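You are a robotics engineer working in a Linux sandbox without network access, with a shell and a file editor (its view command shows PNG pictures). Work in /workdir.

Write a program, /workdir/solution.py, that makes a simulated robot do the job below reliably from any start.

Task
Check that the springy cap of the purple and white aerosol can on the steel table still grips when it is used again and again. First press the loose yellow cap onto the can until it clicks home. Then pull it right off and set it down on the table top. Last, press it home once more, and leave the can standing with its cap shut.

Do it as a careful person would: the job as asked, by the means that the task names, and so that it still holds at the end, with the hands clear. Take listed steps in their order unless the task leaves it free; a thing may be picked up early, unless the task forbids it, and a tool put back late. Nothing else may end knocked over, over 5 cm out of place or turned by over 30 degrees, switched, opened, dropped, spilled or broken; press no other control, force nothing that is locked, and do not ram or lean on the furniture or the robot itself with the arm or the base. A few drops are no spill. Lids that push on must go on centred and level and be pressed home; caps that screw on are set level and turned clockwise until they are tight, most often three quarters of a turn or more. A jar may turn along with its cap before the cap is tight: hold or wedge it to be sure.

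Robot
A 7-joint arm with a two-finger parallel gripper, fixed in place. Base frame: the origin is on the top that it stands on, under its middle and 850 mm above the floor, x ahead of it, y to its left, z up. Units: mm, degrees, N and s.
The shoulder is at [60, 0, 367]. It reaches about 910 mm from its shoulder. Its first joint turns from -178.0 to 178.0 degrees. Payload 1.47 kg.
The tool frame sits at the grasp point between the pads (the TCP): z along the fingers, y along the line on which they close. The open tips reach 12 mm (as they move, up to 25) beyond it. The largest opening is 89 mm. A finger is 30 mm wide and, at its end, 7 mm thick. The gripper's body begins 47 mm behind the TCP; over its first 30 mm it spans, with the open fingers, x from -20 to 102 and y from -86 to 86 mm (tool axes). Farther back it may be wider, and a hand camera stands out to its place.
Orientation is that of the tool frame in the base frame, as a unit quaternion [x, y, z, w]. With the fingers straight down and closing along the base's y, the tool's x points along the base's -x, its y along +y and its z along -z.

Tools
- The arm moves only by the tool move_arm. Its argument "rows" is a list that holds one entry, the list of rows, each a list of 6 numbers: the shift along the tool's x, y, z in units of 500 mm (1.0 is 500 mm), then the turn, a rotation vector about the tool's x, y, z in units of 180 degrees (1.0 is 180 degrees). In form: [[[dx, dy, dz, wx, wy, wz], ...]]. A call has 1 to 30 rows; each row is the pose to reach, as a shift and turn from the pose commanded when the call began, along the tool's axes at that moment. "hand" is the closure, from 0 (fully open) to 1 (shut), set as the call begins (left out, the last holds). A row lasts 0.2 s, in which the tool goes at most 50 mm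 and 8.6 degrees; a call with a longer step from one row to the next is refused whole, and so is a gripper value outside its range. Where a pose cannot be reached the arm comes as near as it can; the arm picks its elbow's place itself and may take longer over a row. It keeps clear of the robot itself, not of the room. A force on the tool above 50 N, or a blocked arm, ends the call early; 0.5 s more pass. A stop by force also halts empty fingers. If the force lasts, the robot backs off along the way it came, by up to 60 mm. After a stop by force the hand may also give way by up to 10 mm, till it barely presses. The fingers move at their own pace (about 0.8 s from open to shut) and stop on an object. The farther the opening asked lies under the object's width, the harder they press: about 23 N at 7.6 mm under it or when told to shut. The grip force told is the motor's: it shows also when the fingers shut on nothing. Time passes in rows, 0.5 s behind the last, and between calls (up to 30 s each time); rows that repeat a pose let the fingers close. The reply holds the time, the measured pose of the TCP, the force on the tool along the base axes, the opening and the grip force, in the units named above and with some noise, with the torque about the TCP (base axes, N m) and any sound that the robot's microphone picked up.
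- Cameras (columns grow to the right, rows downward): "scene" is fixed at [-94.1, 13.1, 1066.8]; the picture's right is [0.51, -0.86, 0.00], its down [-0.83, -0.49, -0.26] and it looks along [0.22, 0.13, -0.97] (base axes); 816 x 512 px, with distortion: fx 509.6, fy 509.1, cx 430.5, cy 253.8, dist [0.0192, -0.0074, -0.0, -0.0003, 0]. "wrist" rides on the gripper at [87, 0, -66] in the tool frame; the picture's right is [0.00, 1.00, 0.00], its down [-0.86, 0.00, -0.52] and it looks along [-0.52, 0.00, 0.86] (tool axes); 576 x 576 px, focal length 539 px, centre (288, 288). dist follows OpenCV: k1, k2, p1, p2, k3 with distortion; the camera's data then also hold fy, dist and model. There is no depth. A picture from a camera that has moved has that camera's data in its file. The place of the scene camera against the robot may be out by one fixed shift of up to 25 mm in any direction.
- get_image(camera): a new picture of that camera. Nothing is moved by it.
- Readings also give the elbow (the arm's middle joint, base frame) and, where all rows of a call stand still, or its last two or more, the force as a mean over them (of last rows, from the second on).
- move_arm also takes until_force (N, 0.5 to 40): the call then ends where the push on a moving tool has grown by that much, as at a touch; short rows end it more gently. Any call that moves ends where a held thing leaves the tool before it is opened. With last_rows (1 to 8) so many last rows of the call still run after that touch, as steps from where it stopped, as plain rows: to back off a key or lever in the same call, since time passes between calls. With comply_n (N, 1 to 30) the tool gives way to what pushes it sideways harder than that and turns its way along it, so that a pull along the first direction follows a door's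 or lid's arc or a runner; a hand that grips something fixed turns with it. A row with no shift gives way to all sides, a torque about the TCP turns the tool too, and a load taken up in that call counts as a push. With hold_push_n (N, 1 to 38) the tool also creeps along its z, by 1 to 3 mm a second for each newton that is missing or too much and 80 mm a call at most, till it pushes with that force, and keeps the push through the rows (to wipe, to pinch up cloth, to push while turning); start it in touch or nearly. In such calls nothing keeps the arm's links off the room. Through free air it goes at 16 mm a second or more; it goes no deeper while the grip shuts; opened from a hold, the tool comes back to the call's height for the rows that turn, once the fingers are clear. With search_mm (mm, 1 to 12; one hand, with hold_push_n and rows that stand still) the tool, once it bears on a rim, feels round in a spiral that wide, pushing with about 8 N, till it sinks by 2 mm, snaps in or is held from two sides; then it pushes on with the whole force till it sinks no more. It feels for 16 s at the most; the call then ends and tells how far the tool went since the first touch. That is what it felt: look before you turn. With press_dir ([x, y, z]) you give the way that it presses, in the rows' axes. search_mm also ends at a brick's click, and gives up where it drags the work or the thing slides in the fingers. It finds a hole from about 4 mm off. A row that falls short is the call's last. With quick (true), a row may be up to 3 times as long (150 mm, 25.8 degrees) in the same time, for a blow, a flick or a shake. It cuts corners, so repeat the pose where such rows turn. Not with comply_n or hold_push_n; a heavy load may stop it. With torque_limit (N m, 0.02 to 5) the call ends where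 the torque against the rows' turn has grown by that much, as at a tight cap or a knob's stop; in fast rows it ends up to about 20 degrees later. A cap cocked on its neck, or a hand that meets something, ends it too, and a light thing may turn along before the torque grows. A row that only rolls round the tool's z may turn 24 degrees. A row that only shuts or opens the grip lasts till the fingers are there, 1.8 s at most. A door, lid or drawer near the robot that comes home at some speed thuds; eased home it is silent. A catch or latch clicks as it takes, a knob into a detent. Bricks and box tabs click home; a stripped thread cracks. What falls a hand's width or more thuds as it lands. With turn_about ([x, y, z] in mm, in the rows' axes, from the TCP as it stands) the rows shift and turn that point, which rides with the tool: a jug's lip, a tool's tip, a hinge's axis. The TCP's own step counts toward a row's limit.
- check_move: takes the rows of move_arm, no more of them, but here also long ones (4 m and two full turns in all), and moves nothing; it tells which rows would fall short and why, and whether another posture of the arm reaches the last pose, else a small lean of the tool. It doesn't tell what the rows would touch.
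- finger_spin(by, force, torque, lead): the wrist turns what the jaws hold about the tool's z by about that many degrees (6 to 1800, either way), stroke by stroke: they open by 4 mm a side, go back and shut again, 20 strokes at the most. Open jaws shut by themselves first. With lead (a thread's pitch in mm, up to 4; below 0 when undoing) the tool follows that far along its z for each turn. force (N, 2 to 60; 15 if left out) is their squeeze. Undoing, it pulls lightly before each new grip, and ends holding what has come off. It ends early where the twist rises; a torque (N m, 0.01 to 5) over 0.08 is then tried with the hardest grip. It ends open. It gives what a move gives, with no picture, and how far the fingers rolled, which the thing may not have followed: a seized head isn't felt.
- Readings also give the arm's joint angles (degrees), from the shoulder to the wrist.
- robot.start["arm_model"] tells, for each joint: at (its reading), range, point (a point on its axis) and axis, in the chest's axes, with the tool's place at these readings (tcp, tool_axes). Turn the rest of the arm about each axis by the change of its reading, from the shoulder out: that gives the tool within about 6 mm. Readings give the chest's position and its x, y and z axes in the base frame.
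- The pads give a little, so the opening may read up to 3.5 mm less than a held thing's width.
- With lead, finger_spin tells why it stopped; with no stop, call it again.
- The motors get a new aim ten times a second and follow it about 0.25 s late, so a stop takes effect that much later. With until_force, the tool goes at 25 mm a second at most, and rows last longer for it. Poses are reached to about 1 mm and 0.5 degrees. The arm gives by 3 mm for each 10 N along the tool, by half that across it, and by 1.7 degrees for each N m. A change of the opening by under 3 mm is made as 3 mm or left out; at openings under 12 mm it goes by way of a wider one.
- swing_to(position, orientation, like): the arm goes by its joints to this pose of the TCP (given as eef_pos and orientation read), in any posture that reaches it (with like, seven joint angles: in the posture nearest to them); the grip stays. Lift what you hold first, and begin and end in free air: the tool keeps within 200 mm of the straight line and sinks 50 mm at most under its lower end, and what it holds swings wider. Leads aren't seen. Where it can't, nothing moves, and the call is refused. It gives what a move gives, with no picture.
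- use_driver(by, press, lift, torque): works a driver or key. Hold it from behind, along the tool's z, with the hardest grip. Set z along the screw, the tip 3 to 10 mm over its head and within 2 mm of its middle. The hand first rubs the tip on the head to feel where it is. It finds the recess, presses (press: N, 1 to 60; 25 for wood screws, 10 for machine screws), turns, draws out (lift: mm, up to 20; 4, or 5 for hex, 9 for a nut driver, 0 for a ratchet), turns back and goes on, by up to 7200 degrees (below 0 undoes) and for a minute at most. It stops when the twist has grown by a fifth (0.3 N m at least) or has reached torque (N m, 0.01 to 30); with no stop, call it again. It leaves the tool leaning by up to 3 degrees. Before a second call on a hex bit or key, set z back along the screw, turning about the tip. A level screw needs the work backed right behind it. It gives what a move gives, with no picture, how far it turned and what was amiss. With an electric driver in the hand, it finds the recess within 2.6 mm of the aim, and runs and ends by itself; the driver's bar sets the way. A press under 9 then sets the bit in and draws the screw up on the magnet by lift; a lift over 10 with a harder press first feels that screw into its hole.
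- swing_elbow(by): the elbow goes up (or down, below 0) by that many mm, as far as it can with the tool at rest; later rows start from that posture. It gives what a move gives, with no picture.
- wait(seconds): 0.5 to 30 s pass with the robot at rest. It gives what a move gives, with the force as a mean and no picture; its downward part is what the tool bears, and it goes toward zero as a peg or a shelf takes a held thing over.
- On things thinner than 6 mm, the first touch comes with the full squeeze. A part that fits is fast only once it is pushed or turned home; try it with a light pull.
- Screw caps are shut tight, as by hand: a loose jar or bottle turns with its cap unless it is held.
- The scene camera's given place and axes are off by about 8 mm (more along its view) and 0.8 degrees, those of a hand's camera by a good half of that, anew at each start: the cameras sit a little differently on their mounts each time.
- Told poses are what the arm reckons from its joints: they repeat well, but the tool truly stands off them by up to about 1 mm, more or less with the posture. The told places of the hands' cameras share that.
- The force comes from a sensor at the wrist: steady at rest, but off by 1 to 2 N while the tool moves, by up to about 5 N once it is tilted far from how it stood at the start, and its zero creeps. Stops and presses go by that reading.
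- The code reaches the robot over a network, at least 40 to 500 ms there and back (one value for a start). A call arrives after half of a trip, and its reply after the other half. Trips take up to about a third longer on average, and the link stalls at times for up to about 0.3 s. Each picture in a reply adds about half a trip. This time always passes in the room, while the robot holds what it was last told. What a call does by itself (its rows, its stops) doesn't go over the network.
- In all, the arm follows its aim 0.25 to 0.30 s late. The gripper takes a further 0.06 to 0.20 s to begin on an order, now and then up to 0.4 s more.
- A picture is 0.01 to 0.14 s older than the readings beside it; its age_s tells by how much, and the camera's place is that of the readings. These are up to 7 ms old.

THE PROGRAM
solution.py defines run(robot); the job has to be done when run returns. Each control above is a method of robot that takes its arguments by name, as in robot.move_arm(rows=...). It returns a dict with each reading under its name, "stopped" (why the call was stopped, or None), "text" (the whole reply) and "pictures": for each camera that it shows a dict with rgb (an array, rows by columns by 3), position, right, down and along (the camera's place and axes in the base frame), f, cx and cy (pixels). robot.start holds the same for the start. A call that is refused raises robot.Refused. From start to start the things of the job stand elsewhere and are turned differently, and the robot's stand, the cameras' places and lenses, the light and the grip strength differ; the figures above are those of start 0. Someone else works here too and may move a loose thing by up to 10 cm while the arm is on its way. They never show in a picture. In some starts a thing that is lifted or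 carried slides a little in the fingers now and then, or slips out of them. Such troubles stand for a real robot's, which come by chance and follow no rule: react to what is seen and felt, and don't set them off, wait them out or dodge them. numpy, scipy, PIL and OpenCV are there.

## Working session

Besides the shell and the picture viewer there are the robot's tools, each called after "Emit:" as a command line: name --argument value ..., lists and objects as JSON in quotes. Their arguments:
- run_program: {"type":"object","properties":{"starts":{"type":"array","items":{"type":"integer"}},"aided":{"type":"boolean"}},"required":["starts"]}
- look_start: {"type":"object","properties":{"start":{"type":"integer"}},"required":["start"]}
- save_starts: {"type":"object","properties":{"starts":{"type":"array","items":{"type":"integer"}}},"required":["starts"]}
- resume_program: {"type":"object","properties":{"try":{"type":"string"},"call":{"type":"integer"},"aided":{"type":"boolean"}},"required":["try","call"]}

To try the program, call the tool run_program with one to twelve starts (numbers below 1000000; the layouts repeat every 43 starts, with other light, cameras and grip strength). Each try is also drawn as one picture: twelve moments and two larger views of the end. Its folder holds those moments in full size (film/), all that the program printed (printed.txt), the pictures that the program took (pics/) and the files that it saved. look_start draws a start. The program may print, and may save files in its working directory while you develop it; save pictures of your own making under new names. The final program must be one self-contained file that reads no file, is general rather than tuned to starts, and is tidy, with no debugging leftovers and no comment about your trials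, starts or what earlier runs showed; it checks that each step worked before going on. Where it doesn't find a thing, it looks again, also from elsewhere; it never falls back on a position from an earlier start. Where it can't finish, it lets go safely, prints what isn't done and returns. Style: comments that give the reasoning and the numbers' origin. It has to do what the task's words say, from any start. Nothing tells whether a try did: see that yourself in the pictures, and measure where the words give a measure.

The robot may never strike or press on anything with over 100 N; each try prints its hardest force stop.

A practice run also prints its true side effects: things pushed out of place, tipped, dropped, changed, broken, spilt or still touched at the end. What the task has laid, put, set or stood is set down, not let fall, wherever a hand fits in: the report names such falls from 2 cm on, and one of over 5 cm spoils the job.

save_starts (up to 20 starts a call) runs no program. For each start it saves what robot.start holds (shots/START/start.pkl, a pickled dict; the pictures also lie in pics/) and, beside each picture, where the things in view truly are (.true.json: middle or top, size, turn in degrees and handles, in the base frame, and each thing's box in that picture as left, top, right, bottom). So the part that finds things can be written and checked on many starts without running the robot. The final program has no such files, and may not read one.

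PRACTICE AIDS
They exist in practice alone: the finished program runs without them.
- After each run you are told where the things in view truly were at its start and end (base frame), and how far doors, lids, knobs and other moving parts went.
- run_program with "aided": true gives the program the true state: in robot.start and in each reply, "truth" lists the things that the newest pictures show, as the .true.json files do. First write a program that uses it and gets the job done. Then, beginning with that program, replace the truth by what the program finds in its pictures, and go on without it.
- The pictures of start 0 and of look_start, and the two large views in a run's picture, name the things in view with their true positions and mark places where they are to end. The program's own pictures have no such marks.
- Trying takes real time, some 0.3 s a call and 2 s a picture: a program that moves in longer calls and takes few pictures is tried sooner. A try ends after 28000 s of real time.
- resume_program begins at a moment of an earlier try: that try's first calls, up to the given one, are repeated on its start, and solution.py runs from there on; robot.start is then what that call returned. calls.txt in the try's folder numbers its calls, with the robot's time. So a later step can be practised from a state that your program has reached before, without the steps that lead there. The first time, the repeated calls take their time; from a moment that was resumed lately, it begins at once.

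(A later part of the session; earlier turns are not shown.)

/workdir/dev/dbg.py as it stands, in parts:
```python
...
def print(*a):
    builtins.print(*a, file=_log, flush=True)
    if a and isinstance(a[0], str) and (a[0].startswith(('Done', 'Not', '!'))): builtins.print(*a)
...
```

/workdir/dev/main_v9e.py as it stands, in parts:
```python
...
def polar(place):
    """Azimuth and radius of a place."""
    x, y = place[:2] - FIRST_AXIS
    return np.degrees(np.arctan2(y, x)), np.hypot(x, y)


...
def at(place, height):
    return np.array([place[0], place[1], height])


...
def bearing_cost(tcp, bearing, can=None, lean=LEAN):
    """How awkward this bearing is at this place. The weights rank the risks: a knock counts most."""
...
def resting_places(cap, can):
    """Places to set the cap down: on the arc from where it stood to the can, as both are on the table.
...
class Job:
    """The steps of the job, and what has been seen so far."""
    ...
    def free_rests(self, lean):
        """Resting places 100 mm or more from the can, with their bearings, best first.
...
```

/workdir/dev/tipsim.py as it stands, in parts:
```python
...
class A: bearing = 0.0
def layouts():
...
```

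Emit:
run_program --starts '[116,100,120,114]'

```text
start 116: the program ran to its end; ended at 97 s after 46 calls; force stops 0; side effects: none; picture: runs/107_start116/film.png
truly, at the start (base frame, mm): aerosol can middle [338.0, -132.0, 115.0], turned -146.0 degrees; white hand towel middle [398.0, 109.0, 272.0], its own corners [[396.0, 201.0, 73.0], [406.0, 15.0, 74.0], [408.0, 12.0, 106.0], [407.0, 201.0, 108.0]], 5% lying open; paper roll of the paper towel holder middle [370.0, 135.0, 826.0], turned to 0.0 degrees (shut 0.0, open 360.0)
truly, at the end (base frame, mm): aerosol can middle [338.0, -132.0, 115.0], turned -146.0 degrees; white hand towel middle [398.0, 109.0, 272.0], its own corners [[396.0, 201.0, 73.0], [406.0, 15.0, 74.0], [408.0, 12.0, 106.0], [407.0, 201.0, 108.0]], 5% lying open; lid middle [230.0, 100.0, 30.0], turned -90.0 degrees; nail brush middle [350.0, 50.0, 15.0], turned -90.0 degrees; cold lever of the sink tap middle [333.0, 606.0, 138.0], turned to 0.0 degrees (shut 0.0, open 80.0)
truly, parts that move: paper roll of the paper towel holder turns from 0 (shut) to 360 (open) degrees: 0 at the start, 0 to 0 on the way, 0 at the end; cold lever of the sink tap turns from 0 (shut) to 80 (open) degrees: 0 at the start, 0 to 0 on the way, 0 at the end
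cap (np.float64(29.38938232952534), np.float64(197.7785730600678)) can (np.float64(-25.462465211827862), np.float64(309.9819711265477))
200 -60 skip
200 -90 skip
200 -110 skip
200 -130 skip
200 -150 skip
240 -60 True False True | [ 47   1   5 167  30  21  29] elb r56 a-3 z659 | [ 41  10  31 167 -96  40 172] elb r99 a3 z648 | [ 69 -17 -23 169   5  35  48] elb r45 a-138 z661
240 -90 skip
240 -110 skip
240 -130 True False False | [ 41   0  23 170  86   8  55] elb r53 a9 z660 | [ 34  13  32 152 -35  49 173] elb r115 a-6 z642 | [ 34  13  32 152 -35  49 173] elb r115 a-6 z642
240 -150 True False True | [118  -5 -81 181 -24  -9 156] elb r55 a-46 z660 | [111  26 -43 146  10  48 152] elb r169 a44 z612 | [ 76 -30 -48 181 -45  18 169] elb r123 a-140 z638
280 -60 True False True | [ 44   6   8 160  25  23  33] elb r82 a-6 z653 | [ 79  19  -7 158 -98  32 175] elb r147 a22 z626 | [ 82 -10 -34 162   7  34  47] elb r31 a-75 z663
280 -90 True False True | [ 47   4   7 163  43  17  48] elb r75 a-2 z655 | [ 91  21 -18 153 -56  33 163] elb r151 a30 z624 | [ 87 -15 -43 166   4  26  78] elb r52 a-103 z660
280 -110 skip
280 -130 True True True | [ 66   5  -4 164  78   9  61] elb r78 a9 z654 | [102  34 -29 138  -2  42 151] elb r205 a41 z583 | [ 94 -22 -56 172 -24  17 137] elb r92 a-112 z650
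280 -150 True True True | [ 85   7 -18 162  94   6  70] elb r86 a19 z652 | [108  42 -40 132  21  52 146] elb r229 a45 z558 | [ 93 -23 -59 173 -44  15 173] elb r98 a-114 z648

start 100: the program ran to its end; ended at 213 s after 87 calls; force stops 0; side effects: none; picture: runs/107_start100/film.png
truly, at the start (base frame, mm): aerosol can middle [171.0, -175.0, 115.0], turned -139.0 degrees; steel side table top [170.0, -53.0, 0.0], turned -90.0 degrees; white hand towel middle [448.0, 8.0, 272.0], its own corners [[447.0, 98.0, 73.0], [456.0, -87.0, 75.0], [458.0, -90.0, 107.0], [457.0, 98.0, 107.0]], 5% lying open; lid middle [280.0, 0.0, 30.0], turned -90.0 degrees; nail brush middle [400.0, -50.0, 15.0], turned -90.0 degrees
truly, at the end (base frame, mm): aerosol can middle [171.0, -175.0, 115.0], turned -139.0 degrees; white hand towel middle [448.0, 8.0, 272.0], its own corners [[446.0, 99.0, 73.0], [456.0, -86.0, 75.0], [458.0, -90.0, 106.0], [457.0, 99.0, 107.0]], 5% lying open; nail brush middle [400.0, -50.0, 15.0], turned -90.0 degrees; cold lever of the sink tap middle [383.0, 506.0, 138.0], turned to 0.0 degrees (shut 0.0, open 80.0)
truly, parts that move: cold lever of the sink tap turns from 0 (shut) to 80 (open) degrees: 0 at the start, 0 to 0 on the way, 0 at the end
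586
200 -90 True True True | [  77  -56 -102  173  -85   48  125] elb r255 a-117 z521 | [ 73  20 -21 163 -58  28 175] elb r146 a41 z627 | [ 53 -45 -62 179 -45  41 104] elb r194 a-139 z593
200 -110 True True True | [  78  -39 -102  176  -86   28  146] elb r200 a-113 z587 | [ 99  29 -39 158  -6  27 149] elb r182 a63 z602 | [ 56 -60 -76 180 -65  51 134] elb r253 a-138 z524
200 -130 False True True | [  57 -112  -94  181  -90  101  163] elb r274 a-138 z252 | [ 93  32 -39 153  11  36 146] elb r193 a57 z594 | [ 60 -78 -85 181 -82  69 165] elb r291 a-135 z431
200 -150 False True False | [ 50 -86 -46 181 -46  73 176] elb r292 a-147 z426 | [ 65  27 -24 148   3  40 162] elb r178 a32 z605 | [ 50 -33 -45 181 -46  30 175] elb r135 a-140 z633
240 -60 True True False | [ 22   1   1 167  30  21  29] elb r56 a-2 z659 | [ -19   43   60  164 -107   72  175] elb r224 a-33 z563 | [ -36   31   75  168 -101   64  167] elb r171 a-44 z611
240 -90 True True True | [ 28   0  -2 170  50  16  42] elb r50 a1 z660 | [ 52  22  -3 155 -62  35 175] elb r160 a26 z618 | [ 51 -24 -41 174  -9  28  84] elb r91 a-132 z650
240 -110 True True True | [ 40  -1 -10 171  66  12  50] elb r48 a3 z661 | [ 38  25   7 149 -47  42 175] elb r170 a15 z611 | [ 39 -25 -26 178   2  23  97] elb r85 a-151 z652
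240 -130 True True True | [ 11   0  24 170  87   8  54] elb r54 a10 z660 | [ 34  27   6 144 -32  45 176] elb r180 a11 z604 | [ 35 -26 -19 181   6  19 116] elb r88 a-160 z652
240 -150 True True True | [ 90  -6 -82 181 -24  -9 155] elb r57 a-49 z659 | [ 76  35 -34 140  15  46 151] elb r206 a42 z581 | [ 47 -31 -47 181 -45  18 170] elb r126 a-141 z636
280 -60 True True True | [ 18   6   4 160  26  23  33] elb r83 a-4 z653 | [  11   26   34  158 -101   49  175] elb r169 a-5 z612 | [ 18  -8   3 162  18  35  39] elb r11 a8 z665
280 -90 True True True | [ 21   4   5 163  44  17  47] elb r76 a-1 z655 | [ 63  25 -15 150 -54  32 166] elb r172 a33 z610 | [ 61 -16 -45 167   2  26  79] elb r57 a-105 z659
280 -110 True True True | [ 28   4   0 164  59  13  55] elb r73 a3 z656 | [ 67  29 -20 144 -28  36 158] elb r186 a36 z600 | [ 62 -19 -49 170  -6  21 104] elb r73 a-112 z656
280 -130 True True True | [ 39   5  -5 164  75   9  64] elb r76 a10 z655 | [ 74  34 -29 138  -2  42 150] elb r205 a41 z583 | [ 65 -23 -58 172 -28  18 139] elb r98 a-113 z648
280 -150 True True True | [ 78   8 -40 162  95   9  70] elb r89 a31 z651 | [ 88  48 -48 131  31  55 138] elb r246 a53 z536 | [ 161   23 -124  170   66   25  100] elb r96 a109 z649

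start 120: the program ran to its end; ended at 43 s after 46 calls; force stops 0; side effects: none; picture: runs/107_start120/film.png
truly, at the start (base frame, mm): aerosol can middle [128.0, -172.0, 115.0], turned -3.0 degrees; steel side table top [153.0, -87.0, 0.0], turned -135.0 degrees; white hand towel middle [393.0, -240.0, 272.0], its own corners [[456.0, -174.0, 73.0], [334.0, -313.0, 75.0], [333.0, -317.0, 106.0], [463.0, -181.0, 108.0]], 5% lying open; nail brush middle [318.0, -247.0, 15.0], turned -135.0 degrees; lid middle [269.0, -127.0, 30.0], turned -135.0 degrees
truly, at the end (base frame, mm): aerosol can middle [128.0, -172.0, 115.0], turned -3.0 degrees; steel side table top [153.0, -87.0, 0.0], turned -135.0 degrees; lid middle [269.0, -127.0, 30.0], turned -135.0 degrees; nail brush middle [318.0, -247.0, 15.0], turned -135.0 degrees; white hand towel middle [393.0, -240.0, 272.0], its own corners [[456.0, -174.0, 73.0], [334.0, -313.0, 75.0], [333.0, -317.0, 106.0], [463.0, -181.0, 108.0]], 5% lying open
truly, parts that move: lever of the door to the golf den turns from 0 (shut) to 40 (open) degrees: -0 at the start, -0 to -0 on the way, -0 at the end
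cap (np.float64(-31.045110659566948), np.float64(242.38717607888267)) can (np.float64(-70.12895351392288), np.float64(184.0739382514626))
200 -60 True True False | [  6  -6 -16 175  26  19  31] elb r24 a-24 z664 | [101  46 -61 170 -67  -7 176] elb r233 a95 z552 | [ 126   21 -119  180  -69    6  141] elb r91 a102 z650
200 -90 no swing
200 -110 no swing
200 -130 no swing
200 -150 no swing
240 -60 no swing
240 -90 no swing
240 -110 no swing
240 -130 no swing
240 -150 no swing
280 -60 no swing
280 -90 no swing
280 -110 no swing
280 -130 no swing
280 -150 no swing

start 114: the program ran to its end; ended at 36 s after 18 calls; force stops 0; side effects: none; picture: runs/107_start114/film.png
truly, at the start (base frame, mm): aerosol can middle [286.0, 162.0, 115.0], turned -105.0 degrees; white hand towel middle [205.0, 428.0, 272.0], its own corners [[140.0, 492.0, 73.0], [277.0, 367.0, 75.0], [281.0, 366.0, 107.0], [147.0, 499.0, 107.0]], 5% lying open; lever of the door to the golf den middle [496.0, -7.0, 92.0], turned to -0.0 degrees (shut 0.0, open 40.0); nail brush middle [212.0, 354.0, 15.0], turned -45.0 degrees; lid middle [92.0, 304.0, 30.0], turned -45.0 degrees
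truly, at the end (base frame, mm): aerosol can middle [286.0, 162.0, 115.0], turned -105.0 degrees; white hand towel middle [205.0, 428.0, 272.0], its own corners [[140.0, 492.0, 73.0], [277.0, 367.0, 75.0], [281.0, 366.0, 107.0], [147.0, 499.0, 107.0]], 5% lying open; lid middle [96.0, 305.0, 30.0], turned -45.0 degrees
truly, parts that move: lever of the door to the golf den turns from 0 (shut) to 40 (open) degrees: -0 at the start, -0 to -0 on the way, -0 at the end
cap (np.float64(84.39495601067559), np.float64(309.95074985570227)) can (np.float64(35.33487193828599), np.float64(277.28945114094154))
200 -60 skip
200 -90 skip
200 -110 skip
200 -130 skip
200 -150 skip
240 -60 skip
240 -90 skip
240 -110 skip
240 -130 skip
240 -150 skip
280 -60 skip
280 -90 skip
280 -110 skip
280 -130 True True True | [110   5  -2 164  76   9  62] elb r77 a8 z654 | [108  30   6 136 -31  48 172] elb r193 a10 z594 | [108 -15 -10 172  24  17 105] elb r29 a-154 z663
280 -150 True True True | [131   6 -18 162  92   6  71] elb r85 a19 z653 | [107  32   2 132 -16  50 174] elb r199 a8 z588 | [109 -16 -10 175  17  11 133] elb r35 a-155 z663
```

```bash
cd /workdir/dev; cp main_v8.py ../solution.py; grep -n "^\(19[6-9]\|2[0-4][0-9]\) " ../runs/103_start116/log.txt | cut -c1-250 | sed 's/put_cap_on_table\///'; grep -n "^\(10[0-9]\|11[0-5]\) " ../runs/102_start103/log.txt | cut -c1-250; grep -v "^ " ../runs/107_start116/log.txt | sed -n 8,24p | cut -c1-250
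```

```text
227:196 t385 set_down_cap/lower_cap/carry_low [228.3  98.1  77. ] F [ 1.   1.  -0.2] w 54.7 g 0.1  stopped in row 17: the held thing left the tool; the commanded p 
228:197 t387 set_down_cap/lower_cap/carry_low/grip [228.4  98.   76.8] F [ 0.8  0.8 -0.1] w 50.7 g 0.0   
229:198 t389 set_down_cap/grip [228.4  98.   76.8] F [ 0.9  0.8 -0.1] w 88.7 g 0.0   
230:199 t390 set_down_cap [228.8  98.2 140.1] F [ 0.7  0.4 -0.8] w 88.7 g 0.1   
231:200 set_down_cap/note PIC wrist []
233:201 set_down_cap/find PIC scene []
234:202 t393 set_down_cap/find/draw_in [228.   98.  319.3] F [ 0.3  0.5 -0.5] w 88.7 g 0.1   
235:203 t395 set_down_cap/find/swing_to [143.3 198.1 319.5] F [ 0.  -0.8 -0.6] w 88.7 g 0.1 [ 79 -54   1 159 -11  77 -75]  
236:204 set_down_cap/find/note PIC wrist []
239:205 t399 pick_cap/grasp_cap/go_over/swing_to [259.1 150.5 319.5] F [-0.2  0.3 -0.5] w 88.7 g 0.0 [  68  -65  -25  163  -28   70 -155]  
240:207 t401 pick_cap/grasp_cap/go_over [313.2 191.6 271.3] F [ 0.   0.  -0.5] w 88.7 g 0.0 [  72  -43  -35  160  -33   49 -155]  
241:208 t407 pick_cap/grasp_cap [314.  192.4 139.1] F [-0.1  0.3 -1. ] w 88.7 g 0.1   
242:209 pick_cap/grasp_cap/note PIC wrist []
245:210 t411 pick_cap/grasp_cap/take_cap [315.1 195.4  94.7] F [ 0.2  0.1 -1.1] w 88.7 g 0.0   
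246:211 t414 pick_cap/grasp_cap/take_cap [315.5 195.8  51.6] F [-0.1 -0.1 -0.7] w 88.7 g 0.0   
247:212 t416 pick_cap/grasp_cap/take_cap/grip [315.4 195.8  52. ] F [-0.1 -0.2  0.6] w 60.8 g 4.9   
248:213 t418 pick_cap/grasp_cap/take_cap [314.9 194.4  95.7] F [-0.3  0.5 -0.9] w 60.8 g 4.8   
249:215 t424 pick_cap/set_down_cap/lower_cap/carry_low [272.3 169.2  95.4] F [-0.1 -0.6 -0.8] w 60.8 g 5.1   
250:216 t429 pick_cap/set_down_cap/lower_cap/carry_low [245.1 151.4  95.1] F [ 1.   1.3 -0.7] w 60.8 g 4.3   
251:217 t431 pick_cap/set_down_cap/lower_cap/carry_low [242.3 150.4  96.1] F [ 0.8  1.  -0.7] w 60.4 g 4.4   
252:218 t433 pick_cap/set_down_cap/lower_cap [242.4 150.1  91.4] F [-0.6 -0.8 -0.1] w 60.8 g 4.6   ["out of reach, approached as far as the arm can: row 5 (row 5: the arm would meet the robot's body; short by 1."]
253:220 t437 pick_cap/set_down_cap/lower_cap/carry_low [241.7  98.1  91.1] F [ 0.2 -0.9 -0.1] w 60.8 g 4.0   
254:221 t439 pick_cap/set_down_cap/lower_cap [241.5  98.4  88.4] F [-0.7 -1.   0.8] w 60.8 g 4.1   
255:222 t441 pick_cap/set_down_cap/lower_cap [242.2  98.1  60.3] F [-0.4 -1.7  0.2] w 60.4 g 4.4  stopped in row 8: the force on the tool changed by as much as wa 
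256:223 t444 pick_cap/set_down_cap [229.4 116.9  48.2] F [-0.2 -1.2  1.9] w 60.8 g 4.5   
257:224 t446 pick_cap/set_down_cap/grip [230.3 116.5  48. ] F [ 2.  -2.2  0. ] w 88.0 g 0.0   
258:225 t449 pick_cap/set_down_cap [230.3 117.4 140.3] F [ 0.4  1.2 -0.8] w 88.3 g 0.1   
259:226 pick_cap/set_down_cap/note PIC wrist []
262:228 t452 pick_cap/grasp_cap/go_over [250.5  82.8 269.5] F [ 0.5  0.9 -0.7] w 88.3 g 0.1 [ 75 -80 -53 161 -40  89 105]  
263:229 t458 pick_cap/grasp_cap [251.   82.5 140.1] F [ 1.   1.1 -0.7] w 88.3 g 0.1   
264:230 pick_cap/grasp_cap/note PIC wrist []
267:231 t462 pick_cap/grasp_cap/take_cap [234.6  99.2  94.8] F [ 0.7  1.8 -1. ] w 88.3 g 0.1   
268:232 t466 pick_cap/grasp_cap/take_cap [214.7 118.4  39.2] F [ 1.4  2.4 -1.1] w 88.3 g 0.2   
269:233 t468 pick_cap/grasp_cap/take_cap/grip [214.7 118.3  39.6] F [ 1.4  2.1 -0.1] w 61.2 g 6.5   
270:234 t469 pick_cap/grasp_cap/take_cap [214.6 118.7  83.9] F [ 1.2  2.  -1.2] w 61.2 g 6.4   
271:236 t472 pick_cap/set_down_cap/lower_cap/carry_low [242.9 149.8  83.9] F [ 1.2  2.5 -1.1] w 61.2 g 6.2   
272:237 t475 pick_cap/set_down_cap/lower_cap [242.  150.1  88.1] F [-0.8 -2.2  0.4] w 61.2 g 5.9   
273:238 t479 pick_cap/set_down_cap/lower_cap [241.1 150.5  29. ] F [-0.6 -2.   0.3] w 60.8 g 5.3  stopped in row 14: the force on the tool changed by as much as w ['the forearm leant on something, up to 58 N']
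274:239 t481 pick_cap/set_down_cap [224.9 164.6  29. ] F [-0.5 -1.5 -0.1] w 60.8 g 4.9   
275:240 t483 pick_cap/set_down_cap/grip [225.1 164.7  28.8] F [ 0.3 -1.1  0.3] w 88.7 g 0.1   
276:241 t484 pick_cap/set_down_cap [225.  163.9  32.5] F [ 1.5 -1.6 -0.9] w 88.3 g 0.1   ["out of reach, approached as far as the arm can: row 1 (row 1: the arm would meet the robot's body; short by 11"]
277:242 pick_cap/set_down_cap/note PIC wrist []
279:243 pick_cap/set_down_cap/find PIC scene []
280:244 t488 pick_cap/set_down_cap/find/draw_in [210.9 156.5 193. ] F [-0.7 -1.8  0.2] w 88.7 g 0.1  stopped in row 7: the arm was blocked (forearm on something outs ['the forearm leant on something, up to 162 N']
281:245 t493 pick_cap/set_down_cap/find/swing_to [ 52.  215.1 320.3] F [ 0.  -0.6 -0.6] w 88.7 g 0.2 [103 -54   1 159 -11  77 -75]  ['the forearm leant on something, up to 104 N']
282:246 pick_cap/set_down_cap/find/note PIC wrist []
285:247 t498 pick_cap/grasp_cap/go_over/swing_to [204.8 141.6 320.1] F [ 0.8  0.8 -0.5] w 88.7 g 0.0 [ 31 -52   1 158  11  81  55]  
286:249 t499 pick_cap/grasp_cap/go_over [228.3 165.3 270.7] F [ 1.1  1.6 -0.7] w 88.7 g 0.0 [ 32 -41   4 160  13  68  54]  
116:100 t173 press_cap/pick_cap/grasp_cap/go_over [167.  315.5 270.2] F [-0.1 -0.2  0.1] w 88.9 g 0.0 [ 74 -14   0 140  -5  65 -19]  
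117:101 t179 press_cap/pick_cap/grasp_cap [167.3 315.  140. ] F [ 0.4  0.2 -0.1] w 88.9 g 0.0   
118:102 press_cap/pick_cap/grasp_cap/note PIC wrist []
121:103 t183 press_cap/pick_cap/grasp_cap/take_cap [168.1 302.   95.9] F [ 0.1 -0.3 -0.3] w 88.9 g 0.1   
122:104 t187 press_cap/pick_cap/grasp_cap/take_cap [167.1 302.4  39.1] F [ 0.2  0.4 -0.4] w 88.9 g 0.0   
123:105 t189 press_cap/pick_cap/grasp_cap/take_cap/grip [166.9 302.8  38.7] F [-0.   0.3  0.7] w 61.1 g 5.8   
124:106 t190 press_cap/pick_cap/grasp_cap/take_cap [167.3 301.3  84.2] F [-0.1 -0.2 -0.3] w 61.1 g 5.4   
125:108 t195 press_cap/pick_cap/set_down_cap/lower_cap/carry_low [189.4 303.3  83.8] F [0.2 0.5 0. ] w 61.1 g 5.2   
126:109 t198 press_cap/pick_cap/set_down_cap/lower_cap [190.3 303.3  88.1] F [ 0.  -0.3 -0.1] w 61.1 g 5.2   
127:110 t201 press_cap/pick_cap/set_down_cap/lower_cap [188.6 302.8  41. ] F [ 0.4 -0.1 -0.1] w 61.1 g 5.3  stopped in row 11: the force on the tool changed by as much as w 
128:111 t203 press_cap/pick_cap/set_down_cap [167.7 297.8  33.6] F [ 0.3 -0.5  1.6] w 61.1 g 5.0   
129:112 t205 press_cap/pick_cap/set_down_cap/grip [167.5 298.9  33.6] F [-0.1 -0.5  0.2] w 88.9 g 0.2   
130:113 t206 press_cap/pick_cap/set_down_cap [167.5 298.9  33.6] F [-0.4 -0.6  0.1] w 88.9 g 0.1  stopped in row 1: the arm was blocked (hand on something outside ["out of reach, approached as far as the arm can: row 1 (row 1: the arm would meet the 
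131:114 press_cap/pick_cap/set_down_cap/note PIC wrist []
133:115 press_cap/pick_cap/set_down_cap/find PIC scene []
8 t12 /swing_to [175.1 160.7 320.4] F [ 0.2  0.7 -0.2] w 88.7 g 0.0 [ 42 -52   1 157  10  83  46]  
9 t14  [200.6 195.6  84.8] F [0.2 0.7 0.3] w 88.7 g 0.1   
10 t17  [198.6 195.3  68.5] F [-1.5 -1.6  0.2] w 88.7 g 0.0   ["out of reach, approached as far as the arm can: row 9 (row 9: the arm would meet the robot's body; short by 10"]
11 t20  [199.1 195.2 140.7] F [0.2 0.5 0. ] w 88.7 g 0.1   
12 t21  [200.3 194.7 319.9] F [ 0.2  1.1 -0.3] w 88.7 g 0.1   
13 t23 draw_in [175.9 159.7 319.5] F [0.7 1.1 0.2] w 88.7 g 0.0   
14 t25 /swing_to [198.2 192.7 320.3] F [-0.1  1.  -0.7] w 88.7 g 0.0 [ 42 -57   2 162  13  70 115]  
15 t27  [199.1 194.7  85. ] F [ 0.3  1.  -0.7] w 88.7 g 0.0   
16 t30  [200.6 195.6  88.2] F [-0.3 -1.   0.8] w 88.7 g 0.1   ["out of reach, approached as far as the arm can: row 7 (row 7: the arm would meet the robot's body; short by 0."]
17 t31  [200.4 195.6  88. ] F [-0.4 -1.   0.9] w 88.7 g 0.0   ["out of reach, approached as far as the arm can: row 1 (row 1: the arm would meet the robot's body; short by 8."]
18 t33  [199.1 195.5 319.7] F [ 0.1  1.1 -1. ] w 88.7 g 0.0   
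19 t34 /swing_to [202.7 200.1 319.8] F [-0.3  0.7 -0.6] w 88.7 g 0.1 [ 46 -59   2 164  10  66 139]  
20 t37  [199.3 194.8  91.6] F [ 0.3  0.6 -0.8] w 88.7 g 0.0   ['out of reach, approached as far as the arm can: row 7 (row 7: joint 4 at its end (1 is at the shoulder); short']
21 t40  [200.4 195.   70.9] F [ 0.2 -0.9  1.5] w 88.7 g 0.0   ["out of reach, approached as far as the arm can: row 9 (row 9: the arm would meet the robot's body; short by 12"]
22 t42  [199.6 195.2 139.4] F [ 0.   0.6 -1.1] w 88.7 g 0.1   
23 t44  [199.3 195.3 320.2] F [ 0.   0.7 -0.7] w 88.7 g 0.1   
24 t47 /swing_to [175.6 160.4 319.9] F [ 0.6  0.6 -0.2] w 88.7 g 0.0 [ 42 -52   1 157  10  83  46]  
```

```bash
cd /workdir/dev; grep -v "^ " ../runs/107_start120/log.txt | sed -n 8,22p | cut -c1-330;  grep -v "^ " ../runs/107_start100/log.txt | grep "reach\|stopped" | cut -c1-300; cat > t31.py <<'E'
import sys, numpy as np, importlib
import tipsim
from multiprocessing import Pool
m = tipsim.m
def sim(args):
    n, cap0, can0, can = args
    j = m.Job.__new__(m.Job); j.arm = tipsim.A(); j.can = np.array(can[:2]); j.rests = m.resting_places(np.array(cap0), np.array(can0))
    out = []
    for b0 in (-90, 90):
        j.arm.bearing = b0
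        fr = j.free_rests(m.TIPPED)
        if not fr: out.append(None); continue
        rest, tb = fr[0]
        out.append((round(m.polar(rest)[0] - m.polar(np.array(cap0))[0]), round(m.polar(rest)[1]), tb[0], round(m.bearing_cost(m.at(rest, 33), tb[0], j.can, m.TIPPED))))
    return n, round(m.polar(np.array(cap0))[0]), round(m.polar(np.array(cap0))[1]), out
if __name__ == '__main__':
    L = tipsim.layouts()
    jobs = [(n, c, k, can) for n, (c, k, p) in sorted(L.items()) for can in (k, p)]
    with Pool(8) as P: R = P.map(sim, jobs)
    for a, b in zip(R[::2], R[1::2]): print(a, b[3])
E
time python3 t31.py main
```

```text
8 t9 /swing_to [  33.9 -122.1  480.7] F [ 0.1  0.  -0.1] w 88.8 g 0.0 [-98 -55  -2 131  -1 116   2]  
9  REFUSED swing_to it found no way there; nothing moved [-102.  -26.    0.   71.   -0.  148.   -0.]
10  REFUSED swing_to it found no way there; nothing moved [-102.  -26.    0.   71.   -0.  148.   -0.]
11 t12 /swing_to [  33.5 -122.4  694.9] F [ 0.  -0.3 -0.2] w 88.8 g 0.0 [-107  -26    2   71    0  148   -3]  
12 t15 /swing_to [185.3   0.3 694.9] F [ 0.1 -0.2  0. ] w 88.8 g 0.0 [  0 -26   0  70   0 148   0]  
13 t17 /swing_to [185.1  -0.2 479.9] F [ 0.1 -0.1  0.1] w 88.8 g 0.0 [  0 -55   0 131   0 116   0]  
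14 t19 /swing_to [256.3 -20.6 319.1] F [ 0.1 -0.1 -0.1] w 88.8 g 0.1 [ -9 -52  -6 158   5  82  53]  
15 t21  [259.  -22.3  85.9] F [-0.2 -0.4  0.1] w 88.8 g 0.1   
16 t26  [250.9  -1.6  34.8] F [ 0.1 -0.1 -0.1] w 88.8 g 0.3   
17 t28  [258.3 -20.9  92.8] F [ 0.   0.1 -0.2] w 88.8 g 0.0   ["out of reach, approached as far as the arm can: row 5 (row 5: the arm would meet the robot's body; short by 4."]
18 t29  [258.  -21.   92.7] F [ 0.   0.  -0.1] w 88.8 g 0.0   ['out of reach, approached as far as the arm can: row 1 (row 1: joint 4 at its end (1 is at the shoulder); short']
19 t30 draw_in [258.  -20.9  92.7] F [0.1 0.  0. ] w 88.8 g 0.0   ["out of reach, approached as far as the arm can: row 1 (row 1: the arm would meet the robot's body; short by 38"]
20 reaches CHECK would fall short: row 1, 2, 3, 4, 5, 6, 7, 8, 9, 10 (row 1: joint 4 at its end (1 is at the shoulder); short by 227.0 mm and 36.0 
21 t31 draw_in [258.  -20.9  92.7] F [ 0.   0.  -0.2] w 88.8 g 0.1   ["out of reach, approached as far as the arm can: row 1 (row 1: the arm would meet the robot's body; short by 38"]
22 reaches CHECK would fall short: row 1, 2, 3, 4, 5, 6, 7, 8, 9, 10 (row 1: joint 4 at its end (1 is at the shoulder); short by 227.0 mm and 36.0 
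10 t19  [241.5  87.4  71.6] F [-0.4  0.4  0. ] w 88.8 g 0.0   ['out of reach, approached as far as the arm can: row 9 (row 9: joint 7 at its end (1 is at the shoulder); short']
15 t34  [235.8  97.1  39.7] F [ 0.  -0.1 -0.3] w 88.8 g 0.0   ["out of reach, approached as far as the arm can: row 12 (row 12: the arm would meet the robot's body; short by "]
24 t57  [242.9  87.5 152. ] F [ 0.3 -0.5 -0.3] w 88.8 g 0.1   ["out of reach, approached as far as the arm can: row 6 (row 6: the arm would meet the robot's body; short by 27"]
26 t64  [240.6  87.6 136.6] F [-0.2 -0.5 -0.2] w 88.8 g 0.1   ["out of reach, approached as far as the arm can: row 10 (row 10: the arm would meet the robot's body; short by "]
29 t71  [241.7  87.1 222.1] F [ 0.1  0.  -0.1] w 88.8 g 0.0   ['out of reach, approached as far as the arm can: row 5 (row 5: joint 4, 7 at its end (1 is at the shoulder); sh']
31 t77  [241.9  87.1 127. ] F [-0.2  0.1  0. ] w 88.8 g 0.0   ['out of reach, approached as far as the arm can: row 9 (row 9: joint 4, 7 at its end (1 is at the shoulder); sh']
36 t90  [273.4 105.5  73.2] F [-0.5 -0.6 -0.3] w 88.8 g 0.0   ["out of reach, approached as far as the arm can: row 3 (row 3: the arm would meet the robot's body; short by 7."]
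55 t135  [276.5 103.6  91.4] F [0.  0.  0.1] w 88.8 g 0.0   ['out of reach, approached as far as the arm can: row 7 (row 7: joint 4 at its end (1 is at the shoulder); short']
(0, 91, 269, [(0, 317, -50, 183), (0, 317, -50, 183)]) [(0, 317, -50, 183), (0, 317, -50, 183)]
(1, -31, 245, [(0, 245, -75, 18), (0, 245, -75, 18)]) [(0, 245, -70, 39), (0, 245, -70, 39)]
(2, 84, 306, [(0, 319, -50, 201), (0, 319, 100, 163)]) [(0, 319, -50, 201), (0, 319, 100, 163)]
(3, 76, 277, [(-10, 328, -55, 86), (2, 324, 50, 140)]) [(-10, 328, -55, 86), (-10, 328, -55, 86)]
(4, -31, 245, [(0, 245, -75, 18), (0, 245, -75, 18)]) [(20, 245, -75, 18), (0, 245, 125, 109)]
(5, 24, 242, [(0, 242, -75, 15), (0, 242, -75, 15)]) [(0, 242, -75, 15), (0, 242, -75, 15)]
(6, 91, 269, [(0, 317, -90, 151), (0, 317, 50, 188)]) [(0, 317, -90, 151), (0, 317, -50, 183)]
(7, 84, 306, [(0, 319, -85, 143), (0, 319, -85, 143)]) [(0, 319, -85, 143), (0, 319, 95, 163)]
(8, -82, 283, [(20, 283, -70, 53), (20, 283, -60, 45)]) [(0, 283, -80, 62), (0, 283, -80, 62)]
(9, 76, 277, [(-13, 326, -60, 87), (2, 324, 50, 140)]) [(-13, 326, -60, 87), (-13, 326, -55, 84)]
(10, -82, 283, [(-20, 283, 80, 59), (-20, 283, 80, 59)]) [(-20, 283, 60, 45), (-20, 283, 70, 53)]
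(11, 76, 277, [(19, 318, -45, 160), (19, 318, -45, 160)]) [(2, 324, -80, 144), (-2, 329, -45, 162)]
(12, 30, 197, [(9, 237, -80, 81), (9, 237, -80, 81)]) [(9, 237, -80, 81), (9, 237, -80, 81)]
(13, 0, 220, [(0, 220, -85, 13), (0, 220, -85, 13)]) [(0, 220, -85, 13), (0, 220, -85, 13)]
(14, 0, 220, [(0, 220, -85, 13), (0, 220, -85, 13)]) [(0, 220, -85, 13), (0, 220, -85, 13)]
(15, -69, 247, [(20, 249, -80, 25), (20, 249, -80, 25)]) [(0, 250, -55, 167), (0, 250, -55, 167)]
(16, 13, 226, [(0, 226, -80, 13), (0, 226, -80, 13)]) [(0, 226, -80, 13), (0, 226, -80, 13)]
(17, 76, 277, [(-9, 329, -55, 88), (2, 324, 50, 140)]) [(-9, 329, -55, 88), (-9, 329, -55, 88)]
(18, 0, 220, [(0, 220, -85, 13), (0, 220, 90, 14)]) [(0, 220, -85, 13), (0, 220, -85, 13)]
(19, 76, 277, [(2, 324, -35, 189), (2, 324, -35, 189)]) [(-5, 330, -50, 137), (-5, 330, -50, 137)]
(20, 76, 277, [(-11, 328, -60, 89), (2, 324, 50, 140)]) [(-11, 328, -60, 89), (-11, 328, -55, 86)]
(21, -55, 241, [(20, 241, -75, 15), (20, 241, -75, 15)]) [(20, 241, -70, 43), (20, 241, -70, 43)]
(22, 30, 197, [(9, 237, -80, 81), (9, 237, -80, 81)]) [(9, 237, -80, 81), (9, 237, -80, 81)]
(23, -55, 241, [(20, 241, -75, 15), (20, 241, -75, 15)]) [(0, 254, -90, 41), (0, 254, -90, 41)]
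(24, -55, 241, [(20, 241, -75, 15), (20, 241, -75, 15)]) [(0, 254, -70, 96), (0, 254, -70, 96)]
(25, 24, 242, [(0, 242, -75, 15), (0, 242, -75, 15)]) [(0, 242, -75, 15), (0, 242, -75, 15)]
(26, 66, 255, [(-6, 320, 50, 171), (-6, 320, 50, 171)]) [(19, 318, -45, 201), (19, 318, -45, 201)]
(27, 66, 255, [(-22, 271, 70, 40), (-22, 271, 70, 40)]) [(-6, 320, -65, 86), (-6, 320, -55, 78)]
(28, 84, 306, [(0, 319, 45, 162), (0, 319, 45, 162)]) [(0, 319, -45, 204), (0, 319, -45, 204)]
(29, 0, 220, [(0, 220, -85, 13), (0, 220, -85, 13)]) [(0, 220, -85, 13), (0, 220, -85, 13)]
(30, 30, 197, [(9, 237, -80, 81), (9, 237, -80, 81)]) [(9, 237, -80, 81), (9, 237, -80, 81)]
(31, 84, 306, [(0, 319, 45, 162), (0, 319, 45, 162)]) [(0, 319, -85, 143), (0, 319, 95, 163)]
(32, -31, 245, [(0, 245, -70, 39), (0, 245, -70, 39)]) [(0, 245, -70, 39), (0, 245, -70, 39)]
(33, 76, 277, [(-10, 329, -55, 87), (2, 324, 50, 140)]) [(2, 324, -70, 183), (2, 324, -70, 183)]
(34, -31, 245, [(20, 245, -75, 18), (0, 245, 125, 112)]) [(0, 245, 115, 91), (0, 245, 115, 91)]
(35, -21, 261, [(0, 261, -70, 31), (0, 261, -70, 31)]) [(0, 261, -70, 31), (0, 261, -70, 31)]
(36, 0, 220, [(0, 220, -85, 13), (0, 220, -85, 13)]) [(0, 220, -85, 13), (0, 220, -85, 13)]
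(37, 13, 226, [(20, 226, -80, 52), (20, 226, -75, 88)]) [(0, 226, -80, 13), (0, 226, -80, 13)]
(38, -55, 241, [(0, 254, -70, 96), (0, 254, -70, 96)]) [(0, 254, -90, 41), (0, 254, -90, 41)]
(40, 30, 197, [(9, 237, -80, 81), (9, 237, -80, 81)]) [(-38, 197, 90, 20), (-38, 197, 90, 20)]
(41, -72, 294, [(0, 294, -60, 56), (0, 294, -60, 56)]) [(0, 294, -70, 64), (0, 294, -60, 56)]
(42, -28, 196, [(20, 196, -90, 23), (20, 196, -90, 23)]) [(20, 196, -90, 23), (20, 196, -75, 116)]
real	0m31.443s
user	1m0.361s
sys	0m0.272s
```

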